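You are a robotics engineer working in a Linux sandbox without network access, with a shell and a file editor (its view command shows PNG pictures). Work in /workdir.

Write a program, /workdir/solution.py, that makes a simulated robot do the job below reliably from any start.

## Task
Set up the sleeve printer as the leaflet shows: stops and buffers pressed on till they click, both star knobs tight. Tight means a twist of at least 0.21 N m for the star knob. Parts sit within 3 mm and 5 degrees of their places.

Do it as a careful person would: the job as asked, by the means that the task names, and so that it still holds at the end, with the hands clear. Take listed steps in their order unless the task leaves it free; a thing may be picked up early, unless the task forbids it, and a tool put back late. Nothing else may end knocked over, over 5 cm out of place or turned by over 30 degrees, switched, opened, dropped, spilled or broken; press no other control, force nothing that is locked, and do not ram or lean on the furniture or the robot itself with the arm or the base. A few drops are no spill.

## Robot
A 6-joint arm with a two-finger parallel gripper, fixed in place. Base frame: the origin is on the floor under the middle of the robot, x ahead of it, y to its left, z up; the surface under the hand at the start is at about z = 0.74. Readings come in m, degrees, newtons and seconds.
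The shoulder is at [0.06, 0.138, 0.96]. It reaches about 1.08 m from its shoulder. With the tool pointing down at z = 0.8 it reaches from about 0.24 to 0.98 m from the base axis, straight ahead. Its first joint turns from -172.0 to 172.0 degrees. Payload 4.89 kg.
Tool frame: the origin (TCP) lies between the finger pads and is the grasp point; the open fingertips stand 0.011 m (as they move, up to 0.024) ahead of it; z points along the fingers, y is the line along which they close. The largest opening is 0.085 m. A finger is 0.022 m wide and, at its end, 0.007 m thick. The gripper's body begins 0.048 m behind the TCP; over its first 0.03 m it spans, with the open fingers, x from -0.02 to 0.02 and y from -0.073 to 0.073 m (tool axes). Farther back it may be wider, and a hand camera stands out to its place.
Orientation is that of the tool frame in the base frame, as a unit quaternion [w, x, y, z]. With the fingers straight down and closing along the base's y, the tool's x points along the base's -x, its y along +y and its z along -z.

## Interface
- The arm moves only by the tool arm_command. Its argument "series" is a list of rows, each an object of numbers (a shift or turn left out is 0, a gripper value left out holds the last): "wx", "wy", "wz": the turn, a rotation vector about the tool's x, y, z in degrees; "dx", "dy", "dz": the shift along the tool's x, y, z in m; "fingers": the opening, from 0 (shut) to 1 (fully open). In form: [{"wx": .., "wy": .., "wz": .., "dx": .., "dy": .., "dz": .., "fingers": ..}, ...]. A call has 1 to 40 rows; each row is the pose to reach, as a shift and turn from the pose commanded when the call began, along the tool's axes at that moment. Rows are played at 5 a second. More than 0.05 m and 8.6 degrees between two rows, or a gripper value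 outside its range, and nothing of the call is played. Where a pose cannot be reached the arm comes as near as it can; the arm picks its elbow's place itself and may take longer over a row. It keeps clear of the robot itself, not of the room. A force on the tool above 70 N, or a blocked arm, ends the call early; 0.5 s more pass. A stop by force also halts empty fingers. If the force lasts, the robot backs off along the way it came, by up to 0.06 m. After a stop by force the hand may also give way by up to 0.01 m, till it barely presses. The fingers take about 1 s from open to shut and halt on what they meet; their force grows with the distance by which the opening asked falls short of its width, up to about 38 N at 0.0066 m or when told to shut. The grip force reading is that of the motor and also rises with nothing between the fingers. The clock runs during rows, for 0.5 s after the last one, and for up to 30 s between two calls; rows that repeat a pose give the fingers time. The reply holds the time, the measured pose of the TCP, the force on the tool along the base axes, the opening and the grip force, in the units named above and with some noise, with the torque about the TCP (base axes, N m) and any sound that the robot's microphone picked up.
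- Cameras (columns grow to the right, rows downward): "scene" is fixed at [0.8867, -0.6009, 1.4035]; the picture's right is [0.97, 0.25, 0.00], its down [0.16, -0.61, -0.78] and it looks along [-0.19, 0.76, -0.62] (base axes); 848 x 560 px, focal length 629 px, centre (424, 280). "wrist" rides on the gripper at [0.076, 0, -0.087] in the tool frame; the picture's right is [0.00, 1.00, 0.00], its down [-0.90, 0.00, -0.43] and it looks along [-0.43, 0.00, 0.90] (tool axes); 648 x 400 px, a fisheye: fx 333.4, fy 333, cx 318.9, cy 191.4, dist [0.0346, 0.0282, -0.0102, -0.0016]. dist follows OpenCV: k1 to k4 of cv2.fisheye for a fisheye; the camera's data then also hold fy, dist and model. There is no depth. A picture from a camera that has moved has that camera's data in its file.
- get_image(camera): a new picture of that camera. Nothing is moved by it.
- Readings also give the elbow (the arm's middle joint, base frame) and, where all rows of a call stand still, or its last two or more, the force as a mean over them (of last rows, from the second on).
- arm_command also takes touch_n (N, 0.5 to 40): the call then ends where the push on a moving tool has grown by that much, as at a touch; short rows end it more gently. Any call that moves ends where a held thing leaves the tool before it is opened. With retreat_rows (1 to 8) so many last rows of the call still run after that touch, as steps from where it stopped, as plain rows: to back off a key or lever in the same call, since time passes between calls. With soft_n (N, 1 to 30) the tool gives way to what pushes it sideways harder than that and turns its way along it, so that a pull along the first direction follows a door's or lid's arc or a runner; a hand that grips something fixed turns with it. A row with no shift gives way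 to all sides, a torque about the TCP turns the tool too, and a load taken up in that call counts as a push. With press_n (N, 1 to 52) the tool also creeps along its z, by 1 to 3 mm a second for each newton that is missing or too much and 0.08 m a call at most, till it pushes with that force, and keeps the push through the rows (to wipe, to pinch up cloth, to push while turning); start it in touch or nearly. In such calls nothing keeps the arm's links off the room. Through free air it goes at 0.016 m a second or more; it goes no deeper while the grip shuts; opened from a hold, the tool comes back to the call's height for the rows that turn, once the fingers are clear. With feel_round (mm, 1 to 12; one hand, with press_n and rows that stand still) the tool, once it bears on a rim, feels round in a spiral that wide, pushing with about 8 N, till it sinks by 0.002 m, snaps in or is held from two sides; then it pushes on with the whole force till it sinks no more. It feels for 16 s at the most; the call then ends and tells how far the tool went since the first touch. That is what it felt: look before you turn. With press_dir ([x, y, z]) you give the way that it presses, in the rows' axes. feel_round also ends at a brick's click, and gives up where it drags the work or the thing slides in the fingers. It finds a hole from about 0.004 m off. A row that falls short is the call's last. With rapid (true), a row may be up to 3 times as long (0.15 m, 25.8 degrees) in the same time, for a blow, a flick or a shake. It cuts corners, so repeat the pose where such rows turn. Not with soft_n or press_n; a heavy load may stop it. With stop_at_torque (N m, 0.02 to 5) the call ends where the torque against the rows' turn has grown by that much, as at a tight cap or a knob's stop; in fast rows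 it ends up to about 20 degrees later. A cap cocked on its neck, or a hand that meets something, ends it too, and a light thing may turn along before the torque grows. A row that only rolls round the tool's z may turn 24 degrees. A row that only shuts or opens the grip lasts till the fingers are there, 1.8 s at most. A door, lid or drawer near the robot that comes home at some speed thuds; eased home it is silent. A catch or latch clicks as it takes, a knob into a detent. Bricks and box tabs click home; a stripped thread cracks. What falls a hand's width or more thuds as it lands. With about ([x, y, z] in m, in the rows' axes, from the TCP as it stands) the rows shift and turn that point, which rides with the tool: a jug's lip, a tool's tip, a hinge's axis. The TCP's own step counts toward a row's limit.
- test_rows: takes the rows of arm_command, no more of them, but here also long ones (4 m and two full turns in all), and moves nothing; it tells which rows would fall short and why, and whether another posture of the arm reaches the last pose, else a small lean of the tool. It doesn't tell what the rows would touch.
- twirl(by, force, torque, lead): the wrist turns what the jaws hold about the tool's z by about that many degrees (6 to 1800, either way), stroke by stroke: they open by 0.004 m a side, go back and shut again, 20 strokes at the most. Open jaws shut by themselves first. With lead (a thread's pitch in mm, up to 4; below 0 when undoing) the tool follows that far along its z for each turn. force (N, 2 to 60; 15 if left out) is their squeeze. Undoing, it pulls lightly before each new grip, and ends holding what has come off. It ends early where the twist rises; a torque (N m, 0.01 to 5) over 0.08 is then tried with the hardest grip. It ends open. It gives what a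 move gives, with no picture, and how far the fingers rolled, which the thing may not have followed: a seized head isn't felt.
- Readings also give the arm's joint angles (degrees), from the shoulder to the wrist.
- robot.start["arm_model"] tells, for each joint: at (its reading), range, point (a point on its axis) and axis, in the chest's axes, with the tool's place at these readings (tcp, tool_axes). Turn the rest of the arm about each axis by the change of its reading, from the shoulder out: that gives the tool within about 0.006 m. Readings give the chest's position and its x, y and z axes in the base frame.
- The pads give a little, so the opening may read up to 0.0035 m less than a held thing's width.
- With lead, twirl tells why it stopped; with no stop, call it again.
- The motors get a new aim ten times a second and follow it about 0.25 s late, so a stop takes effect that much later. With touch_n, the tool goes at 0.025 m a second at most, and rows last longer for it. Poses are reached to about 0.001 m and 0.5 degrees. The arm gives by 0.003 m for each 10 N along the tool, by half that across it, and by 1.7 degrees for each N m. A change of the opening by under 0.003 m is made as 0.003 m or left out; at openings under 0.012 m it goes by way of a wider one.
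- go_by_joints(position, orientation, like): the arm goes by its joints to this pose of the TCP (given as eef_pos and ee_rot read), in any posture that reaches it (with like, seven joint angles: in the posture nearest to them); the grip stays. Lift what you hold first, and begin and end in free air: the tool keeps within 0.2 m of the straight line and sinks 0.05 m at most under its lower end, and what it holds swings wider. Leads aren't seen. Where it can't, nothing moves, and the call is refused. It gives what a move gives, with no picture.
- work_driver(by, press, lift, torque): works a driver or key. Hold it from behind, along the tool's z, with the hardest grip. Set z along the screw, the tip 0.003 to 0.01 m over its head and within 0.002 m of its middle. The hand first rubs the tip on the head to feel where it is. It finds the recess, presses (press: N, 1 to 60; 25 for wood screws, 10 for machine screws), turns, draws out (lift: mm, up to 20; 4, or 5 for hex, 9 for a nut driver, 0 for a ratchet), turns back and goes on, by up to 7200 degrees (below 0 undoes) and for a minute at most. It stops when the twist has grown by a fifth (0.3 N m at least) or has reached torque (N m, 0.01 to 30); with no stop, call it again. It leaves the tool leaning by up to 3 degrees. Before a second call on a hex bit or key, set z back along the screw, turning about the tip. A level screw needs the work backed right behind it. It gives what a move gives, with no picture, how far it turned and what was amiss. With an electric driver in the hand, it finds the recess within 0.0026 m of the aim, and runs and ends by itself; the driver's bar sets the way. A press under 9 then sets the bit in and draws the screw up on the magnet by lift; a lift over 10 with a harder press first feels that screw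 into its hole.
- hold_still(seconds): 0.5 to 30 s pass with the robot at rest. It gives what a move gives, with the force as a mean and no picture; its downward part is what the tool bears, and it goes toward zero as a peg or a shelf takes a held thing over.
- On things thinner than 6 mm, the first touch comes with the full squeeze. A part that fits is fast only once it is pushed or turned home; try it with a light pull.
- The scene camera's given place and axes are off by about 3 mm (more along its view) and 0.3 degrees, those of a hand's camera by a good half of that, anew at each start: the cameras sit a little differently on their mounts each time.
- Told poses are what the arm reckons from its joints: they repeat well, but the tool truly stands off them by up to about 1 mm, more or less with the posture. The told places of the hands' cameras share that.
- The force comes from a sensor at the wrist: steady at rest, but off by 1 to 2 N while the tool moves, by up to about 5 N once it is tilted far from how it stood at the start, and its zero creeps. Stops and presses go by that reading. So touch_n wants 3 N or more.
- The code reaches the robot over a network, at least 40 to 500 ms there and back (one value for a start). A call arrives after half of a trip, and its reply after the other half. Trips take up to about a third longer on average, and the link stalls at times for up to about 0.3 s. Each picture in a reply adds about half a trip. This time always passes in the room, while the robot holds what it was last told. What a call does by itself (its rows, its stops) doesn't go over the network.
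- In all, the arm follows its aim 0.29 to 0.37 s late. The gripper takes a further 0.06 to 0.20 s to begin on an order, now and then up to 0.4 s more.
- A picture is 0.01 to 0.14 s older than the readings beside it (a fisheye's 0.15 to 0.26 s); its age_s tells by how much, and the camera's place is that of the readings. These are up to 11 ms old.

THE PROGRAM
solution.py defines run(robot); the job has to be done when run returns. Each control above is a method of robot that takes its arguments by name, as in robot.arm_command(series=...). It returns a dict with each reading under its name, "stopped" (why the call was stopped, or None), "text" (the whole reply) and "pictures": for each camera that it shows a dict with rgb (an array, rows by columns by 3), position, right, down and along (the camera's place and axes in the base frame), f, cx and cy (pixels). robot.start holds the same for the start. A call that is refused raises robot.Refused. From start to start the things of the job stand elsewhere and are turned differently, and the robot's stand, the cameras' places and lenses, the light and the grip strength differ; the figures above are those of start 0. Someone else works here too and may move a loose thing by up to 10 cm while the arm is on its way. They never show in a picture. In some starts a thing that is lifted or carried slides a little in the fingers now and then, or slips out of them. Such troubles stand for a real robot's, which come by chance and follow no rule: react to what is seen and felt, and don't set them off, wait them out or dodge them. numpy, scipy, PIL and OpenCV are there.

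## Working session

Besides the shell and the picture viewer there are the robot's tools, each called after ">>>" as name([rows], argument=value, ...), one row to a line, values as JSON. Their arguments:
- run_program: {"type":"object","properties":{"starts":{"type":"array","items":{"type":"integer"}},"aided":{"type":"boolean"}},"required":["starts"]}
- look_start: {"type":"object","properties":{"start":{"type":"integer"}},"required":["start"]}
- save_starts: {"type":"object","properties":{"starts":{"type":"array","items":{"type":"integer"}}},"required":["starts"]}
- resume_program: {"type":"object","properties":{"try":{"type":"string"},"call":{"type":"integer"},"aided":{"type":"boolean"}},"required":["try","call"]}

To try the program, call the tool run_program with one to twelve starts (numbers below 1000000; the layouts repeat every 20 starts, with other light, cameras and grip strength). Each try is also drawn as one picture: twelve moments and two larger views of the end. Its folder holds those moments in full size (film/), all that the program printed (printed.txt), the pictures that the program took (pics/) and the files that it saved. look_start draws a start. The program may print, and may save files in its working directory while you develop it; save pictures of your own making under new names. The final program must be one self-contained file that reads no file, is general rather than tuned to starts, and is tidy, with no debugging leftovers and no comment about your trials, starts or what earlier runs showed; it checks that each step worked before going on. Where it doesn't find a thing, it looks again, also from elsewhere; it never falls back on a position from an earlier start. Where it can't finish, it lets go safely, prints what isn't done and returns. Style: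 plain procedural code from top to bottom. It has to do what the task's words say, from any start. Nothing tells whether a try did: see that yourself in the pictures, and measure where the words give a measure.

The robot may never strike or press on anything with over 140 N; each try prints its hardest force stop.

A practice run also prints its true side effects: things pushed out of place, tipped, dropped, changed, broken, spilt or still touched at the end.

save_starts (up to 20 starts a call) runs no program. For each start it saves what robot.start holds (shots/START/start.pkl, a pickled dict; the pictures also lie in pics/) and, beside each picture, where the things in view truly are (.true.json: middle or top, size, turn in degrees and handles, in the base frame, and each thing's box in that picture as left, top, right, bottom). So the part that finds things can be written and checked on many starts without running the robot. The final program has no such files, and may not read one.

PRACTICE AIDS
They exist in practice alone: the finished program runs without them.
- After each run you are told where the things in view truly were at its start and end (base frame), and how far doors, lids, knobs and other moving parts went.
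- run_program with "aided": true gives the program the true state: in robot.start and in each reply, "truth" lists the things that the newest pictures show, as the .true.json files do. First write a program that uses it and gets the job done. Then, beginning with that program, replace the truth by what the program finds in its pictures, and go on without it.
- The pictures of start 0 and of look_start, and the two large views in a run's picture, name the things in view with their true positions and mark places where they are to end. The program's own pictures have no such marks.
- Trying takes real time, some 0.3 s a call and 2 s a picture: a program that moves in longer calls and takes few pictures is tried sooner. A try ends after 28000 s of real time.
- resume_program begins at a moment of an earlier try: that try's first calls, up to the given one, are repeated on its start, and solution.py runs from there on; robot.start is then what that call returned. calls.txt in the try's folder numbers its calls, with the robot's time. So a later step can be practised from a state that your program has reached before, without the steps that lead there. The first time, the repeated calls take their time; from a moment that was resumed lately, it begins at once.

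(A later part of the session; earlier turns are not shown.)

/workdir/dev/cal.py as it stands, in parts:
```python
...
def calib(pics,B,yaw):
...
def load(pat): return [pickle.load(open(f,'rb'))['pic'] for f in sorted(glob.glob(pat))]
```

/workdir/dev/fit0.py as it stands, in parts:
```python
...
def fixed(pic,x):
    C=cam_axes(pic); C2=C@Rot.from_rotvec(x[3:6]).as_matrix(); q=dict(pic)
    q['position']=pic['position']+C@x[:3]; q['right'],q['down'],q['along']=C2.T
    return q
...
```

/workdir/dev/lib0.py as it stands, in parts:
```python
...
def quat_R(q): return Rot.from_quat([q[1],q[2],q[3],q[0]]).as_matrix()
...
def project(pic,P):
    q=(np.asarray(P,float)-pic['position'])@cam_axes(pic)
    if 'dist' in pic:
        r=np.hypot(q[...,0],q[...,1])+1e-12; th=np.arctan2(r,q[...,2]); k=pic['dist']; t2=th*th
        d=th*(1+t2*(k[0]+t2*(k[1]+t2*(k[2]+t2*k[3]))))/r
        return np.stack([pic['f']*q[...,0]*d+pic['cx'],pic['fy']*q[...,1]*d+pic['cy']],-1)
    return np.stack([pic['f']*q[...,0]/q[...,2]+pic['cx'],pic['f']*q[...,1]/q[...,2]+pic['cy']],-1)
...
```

View /workdir/v/a.png

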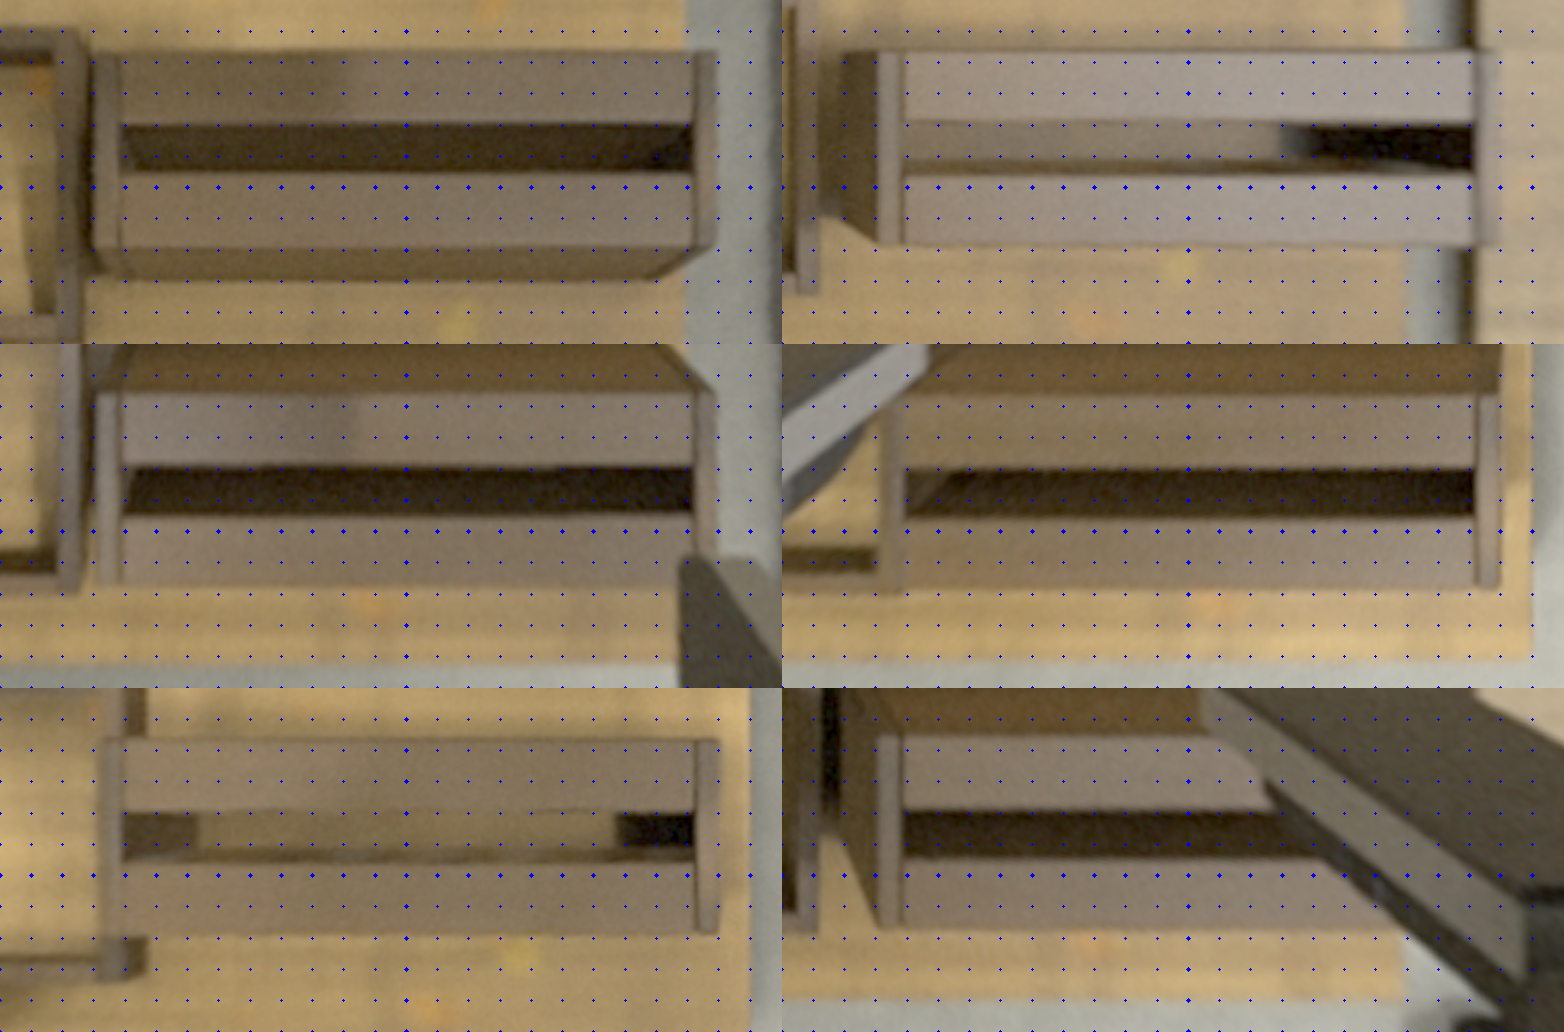

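```bash
cd /workdir
python3 - <<'EOF'
import json
seen=set()
for i in range(20):
  for c in ('scene','wrist'):
    for t in json.load(open(f'shots/{i}/pics/000_{c}.true.json'))['things']:
        k=(t['name'],str(t.get('size')))
        if k not in seen: seen.add(k); print(i,t)
EOF
cat > dev/geo7.py <<'EOF'
from cal import *
R='runs/004_start11/'
cal=calib(load(R+'b[01]*.pkl'),[0.64,0.18],-45)
def boxes(w):
    tip=0.011-0.044+np.sqrt(0.0575**2-(0.037-(0.0854-w)/2)**2); h=w/2; B=[]
    for s in(-1,1):
        B+=[(-.011,.011,s*h,s*(h+.0075),tip-.0375,tip),(-.0135,.0135,s*h,s*(h+.013),tip-.045,tip-.022),(-.0195,.0195,s*h,s*(h+.031),tip-.06,tip-.04),(-.0195,.0195,s*0.005,s*.070,-.09,tip-.06)]
    return B+[(-.04,.04,-.04,.04,-.16,-.065),(.062,.1,-.016,.016,-.12,-.082),(-.065,-.04,-.018,.018,-.125,-.08)]
ims=[]
for n,crop in (('hand0',(200,430,110,340)),('hand1',(230,460,110,340)),('hand2',(230,460,110,340)),('f2',(200,430,170,400)),('f6',(100,330,170,400)),('b00',(50,280,170,400))):
    d=pickle.load(open(R+n+'.pkl','rb')); pic=d['pic']; Q=quat_R(d['r']['ee_rot']); p=np.array(d['r']['eef_pos'])
    if 'dist' in pic: pic=fixed(pic,cal); pic['position']=pic['position']-[0.0005,-0.001,0.0024]
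    im=(255*(pic['rgb'][:,:,::-1]/255.)**0.55).astype(np.uint8); k=2.4
    im=cv2.resize(im[crop[2]:crop[3],crop[0]:crop[1]],None,fx=k,fy=k,interpolation=cv2.INTER_CUBIC)
    for b in boxes(d['r']['width'])[:8 if 'dist' in pic else 99]:
        C=np.array([[b[i],b[2+j],b[4+l]] for i in(0,1) for j in(0,1) for l in(0,1)])
        for a in range(8):
            for e in (1,2,4):
                if not a&e:
                    uv=(project(pic,p+np.linspace(C[a],C[a|e],8)@Q.T)-[crop[0],crop[2]]+.5)*k
                    cv2.polylines(im,[(uv*16).astype(np.int32)],False,(0,255,0),1,cv2.LINE_AA,4)
    ims.append(im)
cv2.imwrite('v/a.png',np.vstack([np.hstack(ims[:3]),np.hstack(ims[3:])]))
EOF
python3 dev/geo7.py
```

```text
0 {'name': 'printer base', 'centre': [0.605, 0.216, 0.765], 'size': [0.35, 0.28, 0.05], 'yaw': -45.0, 'tilt': 0, 'foot_top_z': [0.74, 0.79], 'box': [270, 190, 513, 362]}
0 {'name': 'printing bed', 'centre': [0.452, 0.429, 0.755], 'size': [0.262, 0.056, 0.018], 'yaw': 52.0, 'tilt': 0, 'foot_top_z': [0.746, 0.764], 'box': [278, 162, 405, 221]}
0 {'name': 'orange screen', 'centre': [0.297, 0.562, 0.757], 'size': [0.3, 0.15, 0.022], 'yaw': 46.0, 'tilt': 0, 'foot_top_z': [0.746, 0.768], 'box': [221, 119, 375, 187]}
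0 {'name': 'clamp plate', 'centre': [0.977, 0.045, 0.75], 'size': [0.044, 0.024, 0.009], 'yaw': -168.0, 'tilt': 0, 'foot_top_z': [0.746, 0.755], 'box': [587, 369, 623, 387]}
0 {'name': 'small squeegee', 'centre': [0.887, 0.11, 0.788], 'size': [0.09, 0.017, 0.078], 'yaw': -45.0, 'tilt': 0, 'foot_top_z': [0.749, 0.827], 'box': [524, 279, 575, 346]}
0 {'name': 'blank sleeve pack', 'centre': [0.914, -0.115, 0.756], 'size': [0.222, 0.044, 0.02], 'yaw': -132.0, 'tilt': 0, 'foot_top_z': [0.746, 0.766], 'box': [462, 404, 626, 524]}
0 {'name': 'register stop', 'centre': [0.752, -0.157, 0.749], 'size': [0.018, 0.018, 0.019], 'yaw': -117.0, 'tilt': 0, 'foot_top_z': [0.74, 0.759], 'box': [401, 453, 417, 474]}
0 {'name': 'rubber buffer', 'centre': [0.632, -0.057, 0.749], 'size': [0.018, 0.018, 0.02], 'yaw': 141.0, 'tilt': 88, 'foot_top_z': [0.736, 0.761], 'box': [335, 376, 355, 395]}
0 {'name': 'star knob', 'centre': [0.817, 0.058, 0.758], 'size': [0.033, 0.029, 0.024], 'yaw': -170.0, 'tilt': 0, 'foot_top_z': [0.746, 0.77], 'box': [481, 334, 505, 357]}
0 {'name': 'hinge plate', 'centre': [0.684, 0.296, 0.787], 'moves': 'turns', 'axis': [-0.71, 0.71, 0.0], 'pivot': [0.695, 0.306, 0.783], 'now': -0.0, 'shut_open': [0.0, 100.0], 'box': [397, 184, 487, 269]}
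0 {'name': 'press parts board', 'centre': [0.841, -0.014, 0.754], 'size': [0.245, 0.31, 0.029], 'yaw': -45.0, 'tilt': 0, 'foot_top_z': [0.74, 0.769], 'box': [359, 308, 649, 518]}
2 {'name': 'screen board', 'centre': [0.395, 0.277, 0.743], 'size': [0.255, 0.33, 0.006], 'yaw': -48.0, 'tilt': 0, 'foot_top_z': [0.74, 0.746], 'box': [160, 138, 366, 243]}
17 {'name': 'printer leaflet', 'centre': [0.644, 0.44, 0.873], 'size': [0.42, 0.193, 0.265], 'yaw': -50.0, 'tilt': 0, 'foot_top_z': [0.74, 1.005], 'box': [400, 2, 641, 252]}
40 [ 1.58023762  0.86436566 -1.08047585] [-0.09725951  0.13328008  0.00338572] [0.63983495 0.17884591 0.76978747] -44.99154493653808 0.15698612884774735
```

View /workdir/v/a.png

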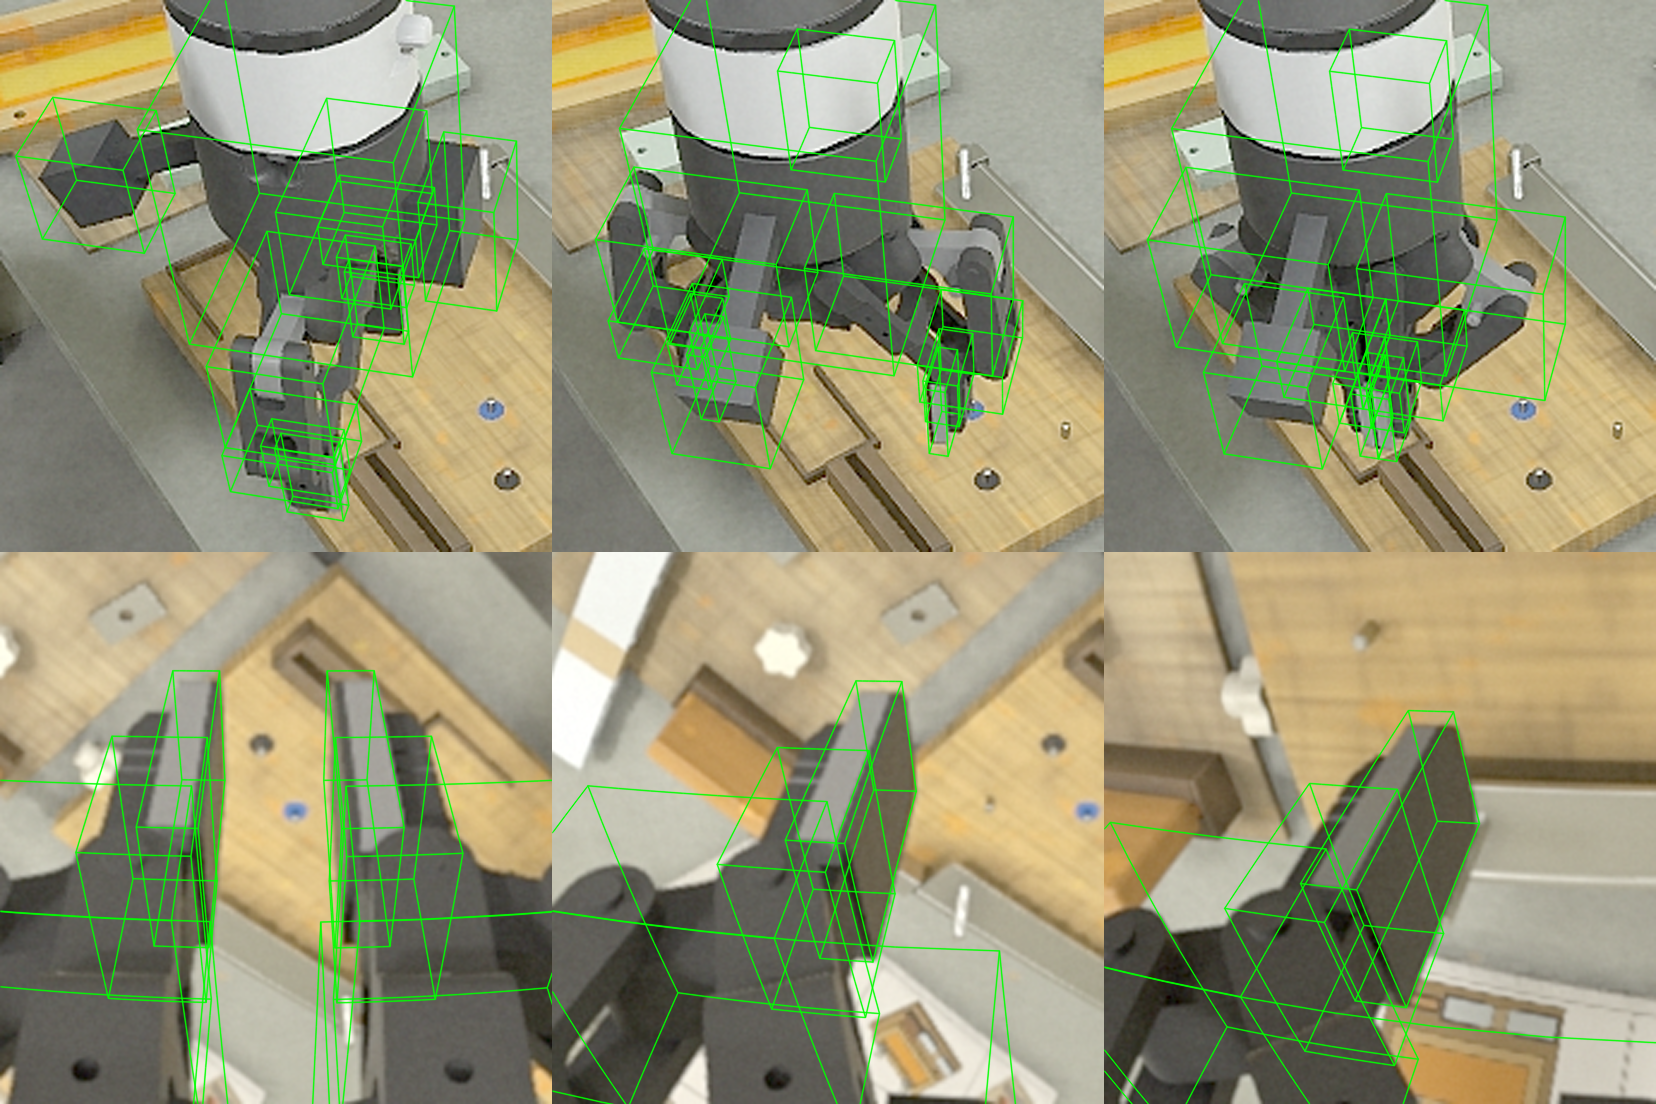

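```bash
mkdir -p /workdir/src; cd /workdir; cat > src/10_geometry.py <<'EOF'
"""Sets up the sleeve printer in the order of its leaflet.

Lengths are in mm and angles in degrees. A pose is a 4 x 4 matrix. A thing is a dict with
its kind and its pose; its own frame has the origin in the middle of its underside.
"""
import itertools

import cv2
import numpy as np
from numpy.linalg import inv, norm
from scipy.optimize import least_squares
from scipy.spatial.transform import Rotation

UP = np.array([0.0, 0.0, 1.0])

state = {}


# ---------------------------------------------------------------- geometry

def unit(vectors):
    return vectors / (norm(vectors, axis=-1, keepdims=True) + 1e-12)


def pose(place=(0, 0, 0), turn=(0, 0, 0)):
    """The pose with this place and rotation vector; rows of them give a stack of poses."""
    place, turn = np.broadcast_arrays(np.asarray(place, float), np.asarray(turn, float))
    frame = np.zeros(place.shape[:-1] + (4, 4))
    frame[..., :3, :3] = Rotation.from_rotvec(np.array(turn), degrees=True).as_matrix()
    frame[..., :3, 3] = place
    frame[..., 3, 3] = 1
    return frame


def frame_of(place, x_axis, z_axis):
    frame = pose(place)
    z_axis = unit(np.asarray(z_axis, float))
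    y_axis = unit(np.cross(z_axis, x_axis))
    frame[:3, :3] = np.column_stack([np.cross(y_axis, z_axis), y_axis, z_axis])
    return frame


def turn_of(frame):
    return Rotation.from_matrix(frame[:3, :3]).as_rotvec(degrees=True)


def heading(angle):
    return np.array([np.cos(np.radians(angle)), np.sin(np.radians(angle)), 0.0])


def angle_between(a, b):
    return np.degrees(np.arctan2(norm(np.cross(a, b)), np.dot(a, b)))


def tilt_of(frame):
    return angle_between(frame[:3, 2], UP)


def turned(frame, vectors):
    return np.asarray(vectors) @ np.swapaxes(frame[..., :3, :3], -1, -2)


def placed(frame, points):
    shift = frame[:3, 3] if frame.ndim == 2 else frame[:, None, :3, 3]
    return turned(frame, points) + shift


def moved(frame, shift=(0, 0, 0), turn=(0, 0, 0), about=None):
    """The pose turned about a point and then shifted, both along the base's axes."""
    about = frame[:3, 3] if about is None else about
    return pose(about + np.asarray(shift), turn) @ pose(-about) @ frame


EOF
cat > src/20_shapes.py <<'EOF'
# ---------------------------------------------------------------- shapes

def rectangle(length, width, x=0.0, y=0.0):
    return np.array([[-1, -1], [1, -1], [1, 1], [-1, 1]]) * [length / 2, width / 2] + [x, y]


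def circle(radius, x=0.0, y=0.0, lobes=0.0, corners=24):
    angle = np.arange(corners) * 2 * np.pi / corners
    radii = radius + lobes * np.cos(6 * angle)
    return np.column_stack([x + radii * np.cos(angle), y + radii * np.sin(angle)])


def edge(start, end, left_face, right_face, sharp, tint, spacing):
    """Rows of: point, direction, the normals of both faces, sharpness and weight of colour."""
    start, end = np.array(start, float), np.array(end, float)
    count = max(1, round(norm(end - start) / spacing))
    return [np.r_[start + (end - start) * (i + 0.5) / count, unit(end - start),
                  left_face, right_face, sharp, tint] for i in range(count)]


def prism(outline, bottom, top, spacing, tint=1):
    """The edges of an upright body; an outline that runs clockwise makes an opening."""
    rows = []
    for before, a, b in zip(np.roll(outline, 1, 0), outline, np.roll(outline, -1, 0)):
        side, last = (unit(np.cross(np.r_[d, 0], UP)) for d in (b - a, a - before))
        rows += edge([*a, top], [*b, top], UP, side, True, tint, spacing)
        rows += edge([*b, bottom], [*a, bottom], -UP, side, True, tint, spacing)
        rows += edge([*a, bottom], [*a, top], last, side, side @ last < 0.1, tint, spacing)
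    return rows


def mark(outline, height, spacing=9.0, tint=1, facing=1):
    """The edges of a hole or a patch in a face that looks up, or down if facing is -1."""
    outline = outline[::-facing]
    return [row for a, b in zip(outline, np.roll(outline, -1, 0))
            for row in edge([*a, height], [*b, height], facing * UP, 0 * UP, False, tint, spacing)]


def block(length, width, bottom, top, x=0.0, y=0.0, radius=0.0, lean=0.0):
    """A solid for clearances: its pose, its half sizes and the radius of its upright corners."""
    frame = pose([x, y, 0], [-lean, 0, 0]) @ pose([0, 0, (bottom + top) / 2])
    return frame, np.array([length, width, top - bottom]) / 2, radius


def rod(radius, bottom, top, x=0.0, y=0.0):
    return block(2 * radius, 2 * radius, bottom, top, x, y, radius)


def shape(size, colour, edges, solids=None):
    length, width, height = size
    return {"size": np.array(size, float), "colour": colour, "edges": np.array(edges),
            "solids": solids or [block(length, width, 0, height)]}


def plug(height, colour):
    return shape((18, 18, height), colour,
                 prism(circle(9), 0, height, 4) + mark(circle(3, corners=8), 0, tint=0, facing=-1),
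                 [rod(9, 0, height)])


DECK = 27.4
STOP_PINS = [(-141.5, 38), (-70, -0.5), (70, -0.5)]
BUFFER_PINS = [(-125, -24.5), (125, -24.5)]
BED_PINS = [(-123, 38), (123, 38)]
STUDS = [(-90, 100.5), (90, 100.5)]
CRADLE = (-52, -94)
SLOT = (120, -94)
PIN_TOP = DECK + 10
HINGE_TOP = DECK + 19.6
STUD_TOP = DECK + 65.5
HOLDER_TOP = DECK + 22.5
RACK = (0, 120)

DISCS = np.array([row for pin in STOP_PINS + BUFFER_PINS
                  for row in mark(circle(8.4, *pin), DECK)])

SHAPES = {
    "base": shape(
        (350, 280, DECK), "wood",
        prism(rectangle(350, 280), 0, DECK - 0.6, 16) + list(DISCS)
        + prism(rectangle(99.7, 31, *SLOT), DECK, HOLDER_TOP, 10, tint=0)
        + mark(rectangle(91.5, 7.6, *SLOT), HOLDER_TOP, tint=0),
        [block(350, 280, 0, DECK), block(99.7, 31, DECK, HOLDER_TOP, *SLOT),
         block(226, 46, DECK, HINGE_TOP, 0, 108), block(266, 18, DECK, DECK + 24, 0, 129)]
        + [block(4, 55, DECK, DECK + 7.4, CRADLE[0] + 114.5 * side, CRADLE[1]) for side in (-1, 1)]
        + [block(78, 4, DECK, DECK + 7.4, CRADLE[0] + 75 * end, CRADLE[1] + 25.5 * side)
           for end in (-1, 1) for side in (-1, 1)]
        + [rod(4, HINGE_TOP, STUD_TOP, *stud) for stud in STUDS]
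        + [rod(2.5, DECK, PIN_TOP, *pin) for pin in STOP_PINS + BUFFER_PINS + BED_PINS]),
    "bed": shape(
        (262, 56, 18), "mint",
        prism(rectangle(262, 56), 0, 18, 8)
        + [row for x in (-123, 123) for row in mark(circle(3.4, x, corners=16), 18)]),
    "stop": plug(19, "blue"),
    "buffer": plug(20, "black"),
    "screen": shape(
        (300, 150, 22), "orange",
        prism(rectangle(300, 150), 0, 22, 12, tint=0)
        + prism(rectangle(250, 100)[::-1], 1, 22, 12, tint=-1)
        + [row for x in (-90, 90) for row in mark(circle(4.65, x, 62.5), 22, tint=0)],
        [block(300, 150, 0, 1)] + [block(300, 25, 0, 22, 0, y) for y in (-62.5, 62.5)]
        + [block(25, 150, 0, 22, x) for x in (-137.5, 137.5)]),
    "plate": shape(
        (44, 24, 9), "steel",
        prism(rectangle(44, 24), 0, 9, 4) + mark(circle(4.75), 9)),
    "knob": shape(
        (34, 30.6, 24), "cream",
        prism(circle(15.2, lobes=1.8, corners=36), 10, 24, 7) + prism(circle(9), 0, 10, 5),
        [rod(9, 0, 10), rod(15.2, 10, 24)]),
    "pack": shape(
        (222, 44, 20), "white",
        prism(rectangle(222, 44), 0, 20, 8) + mark(rectangle(30, 44), 20)),
    "squeegee": shape(
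        (90, 17, 78), "orange",
        prism(rectangle(90, 17), 22, 78, 6),
        [block(90, 17, 22, 78), block(90, 6, 0, 22)]),
    "parts board": shape(
        (245, 310, 6), "wood",
        prism(rectangle(245, 310), 0, 6, 12)
        + prism(rectangle(99.7, 31, *RACK), 6, 28.5, 10, tint=0),
        [block(245, 310, 0, 6), block(99.7, 31, 6, 28.5, *RACK)]),
    "screen board": shape((255, 330, 6), "wood", prism(rectangle(255, 330), 0, 6, 12)),
}


def finger_reach(opening):
    """How far the fingertips stand ahead of the TCP; they swing forward as they shut."""
    return np.sqrt(57.5 ** 2 - (opening / 2 - 5.7) ** 2) - 33


def hand_solids(opening):
    tip, gap = finger_reach(opening), opening / 2
    solids = [rod(42, -260, -62), block(38, 32, -120, -82, 81), block(25, 36, -125, -80, -52.5)]
    for side in (-1, 1):
        solids += [block(width, depth, tip - root, tip - end, 0, side * (gap + depth / 2))
                   for width, depth, root, end in
                   [(22, 7.5, 38, 0), (20, 13.5, 45, 12), (30, 22, 60, 38), (36, 31, 62, 44)]]
        solids.append(block(39, 60 + gap / 6, -90, tip - 60, 0, side * (35 + gap / 12)))
    return solids


def solids_of(things):
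    return [(thing["pose"] @ frame, half, radius) for thing in things
            for frame, half, radius in SHAPES[thing["kind"]]["solids"]]


def distance_to(solids, points, limit=30.0):
    """The distance of each point from the nearest solid: below 0 inside, at most the limit."""
    flat = points.reshape(-1, 3)
    nearest = np.full(len(flat), limit)
    for frame, half, radius in solids:
        beyond = np.abs((flat - frame[:3, 3]) @ frame[:3, :3]) - half
        near = np.flatnonzero(np.maximum(np.maximum(beyond[:, 0], beyond[:, 1]), beyond[:, 2]) < limit)
        x, y, z = (beyond[near] + [radius, radius, 0]).T
        side = np.hypot(np.maximum(x, 0), np.maximum(y, 0)) + np.minimum(np.maximum(x, y), 0) - radius
        nearest[near] = np.minimum(nearest[near], np.maximum(side, z))
    return nearest.reshape(points.shape[:-1])


def middle_of(thing):
    return placed(thing["pose"], UP * SHAPES[thing["kind"]]["size"][2] / 2)


EOF
cat > src/30_vision.py <<'EOF'
# ---------------------------------------------------------------- pictures

def camera_of(picture):
    """The pose of the camera that took the picture: right, down and along."""
    if "tool" in picture:
        return picture["tool"] @ state["mount"]
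    return state["scene camera"]


def pixels(picture, points):
    lens = picture["lens"]
    seen = placed(inv(camera_of(picture)), points)
    if "dist" in lens:
        radius = np.hypot(seen[..., 0], seen[..., 1]) + 1e-9
        angle = np.minimum(np.arctan2(radius, seen[..., 2]), 1.4)
        scale = angle * np.polyval([*lens["dist"][::-1], 1], angle ** 2) / radius
    else:
        scale = 1 / np.maximum(seen[..., 2], 1)
    focal = np.array([lens["f"], lens.get("fy", lens["f"])])
    return (seen[..., :2] * scale[..., None] * focal + [lens["cx"], lens["cy"]]).astype(np.float32)


def in_frame(picture, spots, margin=4):
    height, width = picture["rgb"].shape[:2]
    return np.all((spots > margin) & (spots < [width - margin, height - margin]), axis=-1)


def sampled(image, spots):
    return cv2.remap(image, spots, None, cv2.INTER_LINEAR, borderMode=cv2.BORDER_REPLICATE)


def hidden(picture, points, things):
    """Which points the hand or one of the things hides in the picture."""
    solids = solids_of(things)
    if "tool" in picture:
        solids += [(picture["tool"] @ frame, half + 0.8, radius)
                   for frame, half, radius in hand_solids(picture["opening"])[3:]]
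    toward = camera_of(picture)[:3, 3] - points
    steps = np.minimum(np.geomspace(3, 400, 60), norm(toward, axis=-1, keepdims=True) - 30)
    near_lens = norm(toward, axis=-1, keepdims=True) - np.arange(40, 130, 3.0)
    steps = np.concatenate([steps, np.maximum(near_lens, 3)], axis=-1)
    rays = points[:, None] + unit(toward)[:, None] * steps[..., None]
    return (distance_to(solids, rays, limit=0.0) < -0.4).any(axis=1)


def outline_in(picture, edges, frames):
    """For edges at these poses: the points, a step of one pixel outward, which of them face
    the camera, and which have the thing's colour on one side only."""
    points = placed(frames, edges[:, :3])
    sight = points - camera_of(picture)[:3, 3]
    left, right = ((turned(frames, edges[:, i:i + 3]) * unit(sight)).sum(-1) < -0.02 for i in (6, 9))
    step = unit(np.cross(sight, turned(frames, edges[:, 3:6]))) * np.where(left, 1, -1)[..., None]
    step *= norm(sight, axis=-1, keepdims=True) / picture["lens"]["f"]
    shown = (left ^ right) | (left & right & (edges[:, 12] > 0))
    return points, step, shown & in_frame(picture, pixels(picture, points)), (left ^ right) * edges[:, 13]


def find_edges(picture, edges, frame, things, reach):
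    """Looks for each edge point within so many pixels. Gives the points found, the normals of
    the planes through the camera that they lie in, and how many points were in sight."""
    points, step, shown, _ = outline_in(picture, edges, frame)
    shown[shown] = ~hidden(picture, points[shown], things)
    if not shown.any():
        return np.zeros((0, 3)), np.zeros((0, 3)), 0
    edges, points, step = edges[shown], points[shown], step[shown]
    offsets = np.arange(-reach - 0.75, reach + 0.76, 0.25)
    profile = sampled(picture["smooth"], pixels(picture, points[:, None] + step[:, None] * offsets[:, None]))
    slope = norm(profile[:, 4:] - profile[:, :-4], axis=-1)
    offsets = offsets[2:-2]
    peaks = (slope[:, 1:-1] >= slope[:, :-2]) & (slope[:, 1:-1] > slope[:, 2:])
    best = (peaks * slope[:, 1:-1] * (1 - 0.5 * (offsets[1:-1] / reach) ** 2)).argmax(axis=1) + 1
    rows = np.arange(len(best))
    before, peak, after = (slope[rows, best + i] for i in (-1, 0, 1))
    found = peaks[rows, best - 1] & (peak > 3.5)
    shift = offsets[best] + 0.125 * (before - after) / np.minimum(before - 2 * peak + after, -1e-6)
    camera = camera_of(picture)
    sight = points + step * shift[:, None] - camera[:3, 3]
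    normals = unit(np.cross(sight, turned(frame, edges[:, 3:6]))) @ camera[:3, :3]
    return edges[found, :3], normals[found], len(edges)


def misfit(picture, points, normals, frame):
    """How many pixels the thing's points at this pose lie off the edges that were found."""
    seen = placed(inv(camera_of(picture)) @ frame, points)
    return (unit(seen) * normals).sum(-1) * picture["lens"]["f"]


def fit(thing, pictures, freedom, reaches=(3, 2, 1.5), edges=None):
    """Fits a thing to the edges in the pictures. Freedom tells how far it may well be off: three
    shifts and three turns along the base's axes. Gives it with the share of edges that fit."""
    edges = SHAPES[thing["kind"]]["edges"] if edges is None else edges
    others = [other for other in state["things"] if other is not thing]
    freedom, middle = np.array(freedom, float), middle_of(thing)

    def varied(change):
        return moved(thing["pose"], change[:3] * freedom[:3], change[3:] * freedom[3:], middle)

    def errors(change):
        frame = varied(change)
        return np.concatenate([misfit(picture, points, normals, frame)
                               for picture, (points, normals, _) in zip(pictures, found)] + [change * 0.3])

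    change = np.zeros(6)
    for reach in reaches:
        now = {**thing, "pose": varied(change)}
        found = [find_edges(picture, edges, now["pose"], others + [now], reach) for picture in pictures]
        change = least_squares(errors, change, loss="cauchy", f_scale=reach / 3, xtol=1e-3, ftol=1e-3).x
    shares = [(np.abs(misfit(picture, points, normals, varied(change))) < 0.8).sum() / max(count, 12)
              for picture, (points, normals, count) in zip(pictures, found)]
    counts = [count for _, _, count in found]
    return {**thing, "pose": varied(change), "share": np.average(shares, weights=np.add(counts, 1e-6)),
            "shares": shares, "counts": counts}


EOF
cat > src/50_motion.py <<'EOF'
# ---------------------------------------------------------------- the arm

SHOULDER = np.array([60.0, 0.0, 960.0])
FULL_OPENING = 85.3


def note(reply):
    """Keeps the readings of a reply."""
    w, x, y, z = reply["ee_rot"]
    state["tool"] = pose(np.array(reply["eef_pos"]) * 1000, Rotation.from_quat([x, y, z, w]).as_rotvec(degrees=True))
    state["opening"] = reply["width"] * 1000
    state["force"] = np.array(reply["force"])
    return reply


def picture_from(raw):
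    rgb = raw["rgb"].astype(np.float32)
    picture = {"rgb": rgb, "smooth": cv2.GaussianBlur(rgb, (0, 0), 0.6), "lens": raw}
    if "dist" in raw:
        picture.update(tool=state["tool"], opening=state["opening"])
    return picture


def take_picture(camera="wrist"):
    return picture_from(state["robot"].get_image(camera=camera)["pictures"][camera])


def wrist_axis(place, along):
    """For the tool at a place, pointing along a direction: the axis of the fifth joint and
    how far the upper arm and forearm have to stretch."""
    wrist = place - 242 * along - SHOULDER
    swing = np.arctan2(wrist[1], wrist[0]) - np.arcsin(min(1.0, 133.4 / norm(wrist[:2])))
    across = heading(np.degrees(swing) + 90)
    ahead = unit(np.cross(along, across))
    return ahead, norm(wrist - 100 * ahead - 133.4 * across)


def roll_of(tool):
    ahead = wrist_axis(tool[:3, 3], tool[:3, 2])[0]
    return np.degrees(np.arctan2(ahead @ tool[:3, 1], -ahead @ tool[:3, 0]))


def in_reach(tool, spare=0.0):
    stretch = wrist_axis(tool[:3, 3], tool[:3, 2])[1]
    return 230 < stretch < 810 - spare and abs(roll_of(tool)) < 172 - spare / 2


def way_between(start, end, step=45.0):
    """Poses from one to the other: straight, eased at both ends, never past the wrist's stop."""
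    rolls = roll_of(start), roll_of(end)
    swing = angle_between(start[:3, 2], end[:3, 2]) + abs(rolls[1] - rolls[0])
    swing += angle_between(*(wrist_axis(tool[:3, 3], tool[:3, 2])[0] for tool in (start, end)))
    count = int(np.ceil(1.3 * max(norm(end[:3, 3] - start[:3, 3]) / step, swing / (step / 6), 0.5)))
    way = []
    for share in np.arange(1, count + 1) / count:
        share -= 0.3 * np.sin(2 * np.pi * share) / (2 * np.pi)
        between = start + (end - start) * share
        place, along = between[:3, 3], unit(between[:3, 2])
        roll = rolls[0] + (rolls[1] - rolls[0]) * share
        way.append(frame_of(place, -wrist_axis(place, along)[0], along) @ pose(turn=UP * roll))
    return way


def row_of(change, opening=None):
    values = np.r_[change[:3, 3] / 1000, turn_of(change)]
    row = dict(zip(("dx", "dy", "dz", "wx", "wy", "wz"), values.tolist()))
    if opening is not None:
        row["fingers"] = float(np.clip(opening / FULL_OPENING, 0, 1))
    return row


def command(changes, opening=None, **options):
    """Plays changes of the tool's pose, given along the tool's own axes."""
    return note(state["robot"].arm_command(series=[row_of(change, opening) for change in changes], **options))


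def follow(way, opening=None):
    """Goes through the poses and comes to rest. Tells whether nothing stopped the arm."""
    while way:
        part, way = way[:20], way[20:]
        part += [] if way else part[-1:] * 2
        ahead = inv(state["tool"])
        changes = [ahead @ tool for tool in part]
        if norm(changes[0][:3, 3]) > 49 or norm(turn_of(changes[0])) > 8.4:
            return False
        if command(changes, opening)["stopped"]:
            return False
    return True


def shift_by(shift, step=15.0, opening=None, **options):
    """Moves straight, along the base's axes, and keeps the tool's direction as it is."""
    count = int(np.ceil(max(norm(shift) / step, 1)))
    along = np.asarray(shift) @ state["tool"][:3, :3]
    return command([pose(along * min(i / count, 1)) for i in range(1, count + 3)], opening, **options)


def set_opening(opening):
    return command([pose()] * 3, opening)


def settle_at(tool, point=(0, 0, 0), tolerance=0.3, turn_tolerance=0.6):
    """Brings a point of the tool close to where it is at the given pose, sideways and in turn.

    The arm leaves out corrections that are finer than its smallest step, so each one is made
    by way of a short detour, until the reading is good."""
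    for attempt in range(14):
        turn = turn_of(tool @ inv(state["tool"]))
        shift = placed(tool, point) - placed(state["tool"], point)
        askew = abs(turn[2]) > turn_tolerance or norm(turn[:2]) > 0.5
        slack = 1 + attempt / 10
        if not askew and norm(shift[:2]) < tolerance * slack and abs(shift[2]) < 1.5:
            return
        turn = turn * (np.abs(turn) > [0.3, 0.3, turn_tolerance])
        shift, turn = (v - np.clip(v, -limit, limit) / 2 for v, limit in ((shift, 0.5), (turn, 0.25)))
        side = heading(137.5 * attempt) * (2.2 + 0.37 * (attempt % 4))
        swing = UP * (abs(turn[2]) > 0) * (1.1 + 0.17 * (attempt % 5)) * (-1) ** attempt
        about = placed(state["tool"], point)
        detour, goal = (inv(state["tool"]) @ moved(state["tool"], shift + side * far, turn + swing * far, about)
                        for far in (1, 0))
        command([detour, goal, goal, goal])


EOF
cat > src/60_calibrate.py <<'EOF'
# ---------------------------------------------------------------- calibration

def view_of(target, azimuth, distance, lean=0.0):
    """The tool's pose from which the wrist camera sees the target in the middle of its picture.
    The camera stands toward the azimuth from the target; a lean brings it lower."""
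    tool = frame_of((0, 0, 0), heading(azimuth), -UP) @ pose(turn=(0, -lean, 0))
    return moved(tool, target - placed(tool @ state["mount"], UP * distance))


def calibrate(base, pictures):
    """Fits the wrist camera's mount and the base's pose together to the five coloured discs."""
    found = []
    for picture in pictures:
        alone = fit(base, [picture], (5, 5, 5, 0, 0, 1), (6, 4, 2), DISCS)
        found.append(find_edges(picture, DISCS, alone["pose"], [alone], 1.5))
    mount = state["mount"]

    def errors(change):
        state["mount"] = mount @ pose(change[:3], change[3:6])
        frame = moved(base["pose"], change[6:9], change[9:])
        return np.concatenate([misfit(picture, points, normals, frame)
                               for picture, (points, normals, _) in zip(pictures, found)] + [change * 0.02])

    change = np.zeros(12)
    for scale in (4, 0.4):
        change = least_squares(errors, change, loss="cauchy", f_scale=scale).x
    base["pose"] = moved(base["pose"], change[6:9], change[9:])
    return errors(change)[:-12]


def begin(robot):
    state.clear()
    state.update(robot=robot, things=[])
    note(robot.start)
    cameras = {name: frame_of(np.array(raw["position"]) * 1000, raw["right"], raw["along"])
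               for name, raw in robot.start["pictures"].items()}
    state["mount"] = inv(state["tool"]) @ cameras["wrist"]
    state["scene camera"] = cameras["scene"]


EOF
cat > dev/aid.py <<'EOF'
# ---- dev helpers (not in the final program)
import pickle, time
np.set_printoptions(suppress=True, precision=2, linewidth=200)
NAMES = {'printer base':'base','printing bed':'bed','orange screen':'screen','clamp plate':'plate','small squeegee':'squeegee','blank sleeve pack':'pack','register stop':'stop','rubber buffer':'buffer','star knob':'knob','press parts board':'parts board','screen board':'screen board'}
def from_truth(truth):
    out=[]
    for t in truth:
        if t['name'] in NAMES:
            k=NAMES[t['name']]; c=np.array(t['centre'])*1000; c[2]-=t['size'][2]*500
            out.append(dict(kind=k,pose=pose(c,UP*t['yaw']),tilt=t['tilt']))
    return out
def pp(T): return f"{T[:3,3].round(2)} {turn_of(T).round(2)}"
def brief(r):
    keep=[l for l in r['text'].split('\n') if not l.startswith(('joint','elbow','chest','ee_rot'))]
    return ' | '.join(keep)+(' STOP '+str(r['stopped']) if r['stopped'] else '')
def goto(T,opening=None,step=45.):
    ok=follow(way_between(state['tool'],T,step),opening)
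    if not ok: print('goto failed',pp(T),pp(state['tool']))
    return ok
def hop(T,opening=None,z=900,step=45.):
    a=state['tool']; a2=moved(a,UP*max(0,z-a[2,3])); b2=moved(T,UP*max(0,z-T[2,3]))
    ok=follow(way_between(a,a2,step)+way_between(a2,b2,step)+way_between(b2,T,step),opening)
    if not ok: print('hop failed',pp(T),pp(state['tool']))
def save(name,obj): pickle.dump(obj,open(name+'.pkl','wb'))
def slim(p): return {k:v for k,v in p.items() if k not in('rgb','smooth')}
def dev_calibrate(base):
    pics=[]; c=placed(base['pose'],[0,0,DECK])
    radial=np.degrees(np.arctan2(c[1],c[0]-60))+180
    for az,lean in [(-135,0),(-135,-35),(-45,20),(-45,-30),(45,20),(45,-30),(135,0),(135,-35)]:
        T=view_of(c,radial+az,260,lean); goto(T); pics.append(take_picture())
    e=calibrate(base,pics); e=calibrate(base,pics)
    print('cal',len(e),np.median(np.abs(e)),pp(state['mount']),pp(base['pose']))
    return pics
EOF
cat > dev/exp1.py <<'EOF'
def measure(th,views,dist=200,free=(3,3,3,0,0,3)):
    pics=[]
    for az in views:
        hop(view_of(middle_of(th),az,dist),85,z=860); pics.append(take_picture())
    f=fit(th,pics,free); print(th['kind'],pp(th['pose']),'->',pp(f['pose']),np.round(f['shares'],2),f['counts']); th['pose']=f['pose']
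def best_flip(T):
    F=T@pose(turn=(0,0,180)); return T if abs(roll_of(T))<abs(roll_of(F)) else F
def grab(th,x,y,tipz,width,turn=0,flip=None,squeeze=0):
    G=th['pose']@pose([x,y,tipz+finger_reach(width)],[0,180,0])@pose(turn=(0,0,turn))
    G=best_flip(G) if flip is None else G@pose(turn=(0,0,flip))
    hop(moved(G,UP*40),width+12); settle_at(moved(G,UP*40))
    r=shift_by(UP*(G[2,3]-state['tool'][2,3]),touch_n=6); 
    r=command([pose()]*6,squeeze); print('grip',brief(r))
    p=take_picture(); f=fit(th,[p],(2,2,0,0,0,2)); H=inv(state['tool'])@f['pose']; print('in hand',pp(H),f['share'])
    r=shift_by(UP*50); print('lifted',brief(r)); state['things'].remove(th) if any(t is th for t in state['things']) else None
    return H
def check(th,H):
    p=take_picture(); th['pose']=state['tool']@H; f=fit(th,[p],(2,2,2,2,2,2)); print('check',pp(inv(state['tool'])@f['pose']),f['share'],f['counts']); return inv(state['tool'])@f['pose']
def drop(th):
    state['things'][:]=[t for t in state['things'] if t is not th]
def over(seat,H,sym,z,**k):
    c=[seat@pose([0,0,z],[0,0,a])@inv(H) for a in sym]; T=min(c,key=lambda T:abs(roll_of(T)))
    hop(T,z=920,step=35); t=time.time(); settle_at(T,H[:3,3],**k); print('over',pp(inv(seat)@state['tool']@H)); return T
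def run(robot):
    begin(robot); W=from_truth(robot.start['truth'])
    by=lambda k:[t for t in W if t['kind']==k]
    base=by('base')[0]; state['things']=[base]
    dev_calibrate(base); B=base['pose']
    rel=lambda seat,H: print('   rel',pp(inv(seat)@state['tool']@H))
    th=by('bed')[0]; measure(th,(135,225),260)
    H=grab(th,0,0,3,56); seat=B@pose([0,38,DECK]); over(seat,H,(0,180),14,turn_tolerance=0.1); check(th,H)
    print(brief(shift_by(-UP*16,step=3,touch_n=6))); rel(seat,H)
    set_opening(66); shift_by(UP*60); th['pose']=seat; state['things'].append(th)
    for kind,pins in (('stop',STOP_PINS),('buffer',BUFFER_PINS)):
        for th,pin in zip(by(kind),pins):
            measure(th,(135,225)); th['pose']=pose(th['pose'][:3,3])
            H=grab(th,3.5 if kind=='stop' else 0,0,4,18,flip=0); seat=B@pose([*pin,DECK])
            sym=[0] if pin[1]>30 else [90]
            over(seat,H,sym,14); check(th,H)
            print(brief(shift_by(-UP*15,step=3,touch_n=5))); rel(seat,H)
            print(brief(command([pose()]*10,press_n=15))); rel(seat,H)
            print(brief(command([pose()]*10,press_n=30))); rel(seat,H); check(th,H)
            print(brief(set_opening(26))); shift_by(UP*60); th['pose']=seat
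            p=take_picture(); f=fit(th,[p],(0,0,4,0,0,0)); print('seated?',pp(inv(seat)@f['pose']),f['share']); state['things'].append(th)
    th=by('screen')[0]; measure(th,(135,225),280)
    H=grab(th,0,62.5,5,25); seat=B@pose([0,38,HINGE_TOP]); check(th,H); over(seat,H,(0,),52,turn_tolerance=0.1); H2=check(th,H)
    print(brief(shift_by(-UP*54,step=3,touch_n=8))); rel(seat,H)
    set_opening(35); shift_by(UP*70); th['pose']=seat; state['things'].append(th)
    for th,pin in zip(by('plate'),STUDS):
        measure(th,(135,225))
        H=grab(th,0,0,1.5,24); seat=B@pose([*pin,HINGE_TOP+22]); over(seat,H,(0,180),28); check(th,H)
        print(brief(shift_by(-UP*30,step=3,touch_n=6))); rel(seat,H)
        set_opening(32); shift_by(UP*60); th['pose']=seat; state['things'].append(th)
    for th,pin in zip(by('knob'),STUDS):
        measure(th,(135,225))
        H=grab(th,0,0,9,30); seat=B@pose([*pin,HINGE_TOP+31]); over(seat,H,(0,60,120,180,240,300),19); check(th,H)
        print(brief(shift_by(-UP*20,step=3,touch_n=5))); rel(seat,H)
        for i in range(5):
            r=note(robot.twirl(by=1800,lead=1.25,torque=0.3)); print(brief(r)); rel(seat,H)
            if 'twist' in r['text'] or r['stopped']: break
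        set_opening(45); shift_by(UP*60); take_picture()
    th=by('pack')[0]; measure(th,(135,225),260)
    H=grab(th,0,0,3,44,squeeze=41); seat=B@pose([*CRADLE,DECK]); over(seat,H,(0,180),14,turn_tolerance=0.15); check(th,H)
    print(brief(shift_by(-UP*16,step=3,touch_n=6))); rel(seat,H)
    set_opening(54); shift_by(UP*60)
    th=by('squeegee')[0]; measure(th,(135,225),240)
    H=grab(th,0,0,50,17); take_picture('scene'); seat=B@pose([*SLOT,DECK]); over(seat,H,(0,180),28,turn_tolerance=0.15); check(th,H); take_picture('scene')
    print(brief(shift_by(-UP*30,step=3,touch_n=6))); rel(seat,H)
    set_opening(30); shift_by(UP*100); take_picture(); take_picture('scene')
EOF
cat src/*.py dev/aid.py dev/exp1.py > solution.py; python3 -c "import solution"
```

```text
(no output)
```

>>> run_program(starts=[2], aided=true)

```text
start 2: the program crashed; ended at 927 s after 276 calls; force stops 1, the hardest at 103 N; side effects: none; picture: runs/006_start2/film.png
truly, at the start (base frame, m): printer base middle [0.64, 0.039, 0.765], turned -45.0 degrees; printing bed middle [0.457, 0.244, 0.755], turned 33.0 degrees; orange screen middle [0.336, 0.396, 0.757], turned -136.0 degrees; clamp plate middle [0.816, -0.152, 0.75], turned -43.0 degrees; clamp plate middle [0.874, -0.207, 0.75], turned -43.0 degrees; small squeegee middle [0.928, -0.077, 0.788], turned -43.0 degrees; blank sleeve pack middle [1.008, -0.244, 0.756], turned 18.0 degrees; register stop middle [0.744, -0.236, 0.755], turned -32.0 degrees; register stop middle [0.945, -0.162, 0.755], turned -46.0 degrees; register stop middle [0.798, -0.297, 0.755], turned 127.0 degrees; rubber buffer middle [0.796, -0.187, 0.756], turned -176.0 degrees; rubber buffer middle [0.842, -0.275, 0.756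], turned 107.0 degrees; star knob middle [0.855, -0.119, 0.758], turned 92.0 degrees; star knob middle [0.891, -0.156, 0.758], turned 143.0 degrees; hinge plate middle [0.72, 0.119, 0.787], turned to -0.0 degrees (shut 0.0, open 100.0); screen board middle [0.395, 0.277, 0.743], turned -48.0 degrees
truly, at the end (base frame, m): printer base middle [0.64, 0.039, 0.765], turned -45.0 degrees; orange screen middle [0.668, 0.065, 0.798], turned -45.0 degrees; clamp plate middle [0.774, 0.046, 0.814], turned -45.0 degrees; small squeegee middle [0.927, -0.076, 0.788], turned -43.0 degrees; blank sleeve pack middle [1.008, -0.244, 0.756], turned 18.0 degrees; register stop middle [0.945, -0.162, 0.755], turned -46.0 degrees; rubber buffer middle [0.711, -0.067, 0.777], turned 144.0 degrees; press parts board middle [0.886, -0.202, 0.754], turned -43.0 degrees; hinge plate middle [0.72, 0.119, 0.787], turned to -0.0 degrees (shut 0.0, open 100.0)
truly, parts that move: hinge plate turns from 0 (shut) to 100 (open) degrees: -0 at the start, -0 to -0 on the way, -0 at the end
 as much as was asked; the commanded pose now lies on the row's line, as far along as the tool got
   rel [0.31 0.5  7.85] [   0.15   -0.05 -120.2 ]
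t: 813.7 | eef_pos: [0.7748, 0.0472, 0.8561] | force: [-1.1, -0.4, 0.6] | mean force: [-1.08, -0.31, 0.53] | wrist_torque: [0.07, -0.15, -0.01] | width: 0.0428 | grip_force: 0.1 | stops so far: 1, the hardest at 103 N | fingers rolled: 1070.0 | strokes: 7
   rel [-0.58  0.18  5.64] [ 0.33 -0.29 70.52]
t: 879.7 | eef_pos: [0.7743, 0.0467, 0.8558] | force: [-1.1, -0.1, 0.9] | mean force: [-0.98, 0.07, 0.68] | wrist_torque: [0.03, -0.15, -0.01] | width: 0.0439 | grip_force: 0.0 | stops so far: 1, the hardest at 103 N | fingers rolled: 900.0 | strokes: 6
   rel [-0.48 -0.74  5.34] [-0.1  -0.21 71.21]
t: 915.2 | eef_pos: [0.7746, 0.047, 0.855] | force: [-0.4, 0.0, 0.5] | mean force: [-0.74, -0.33, 0.77] | wrist_torque: [0.02, -0.05, -0.01] | width: 0.0439 | grip_force: 0.0 | stops so far: 1, the hardest at 103 N | fingers rolled: 191.0 | strokes: 4 | stopped: the twist at the wrist rose to the torque asked for STOP the twist at the wrist rose to the torque asked for
   rel [0.11 0.18 4.55] [   0.57    0.58 -134.8 ]
pack [1008. -244.  746.] [ 0.  0. 18.] -> [1008.03 -243.36  746.19] [ 0.    0.   17.53] [0.94 0.97] [116, 116]
Traceback (most recent call last):
  File "solution.py", line 609, in run
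    H=grab(th,0,0,3,44,squeeze=41); seat=B@pose([*CRADLE,DECK]); over(seat,H,(0,180),14,turn_tolerance=0.15); check(th,H)
  File "solution.py", line 557, in grab
    hop(moved(G,UP*40),width+12); settle_at(moved(G,UP*40))
                                  ~~~~~~~~~^^^^^^^^^^^^^^^^
  File "solution.py", line 471, in settle_at
    command([detour, goal, goal, goal])
    ~~~~~~~^^^^^^^^^^^^^^^^^^^^^^^^^^^^
  File "solution.py", line 424, in command
    return note(state["robot"].arm_command(series=[row_of(change, opening) for change in changes], **options))
                ~~~~~~~~~~~~~~~~~~~~~~~~~~^^^^^^^^^^^^^^^^^^^^^^^^^^^^^^^^^^^^^^^^^^^^^^^^^^^^^^^^^^^^^^^^^^^
Refused: row 1 steps farther than a row can; nothing moved
```

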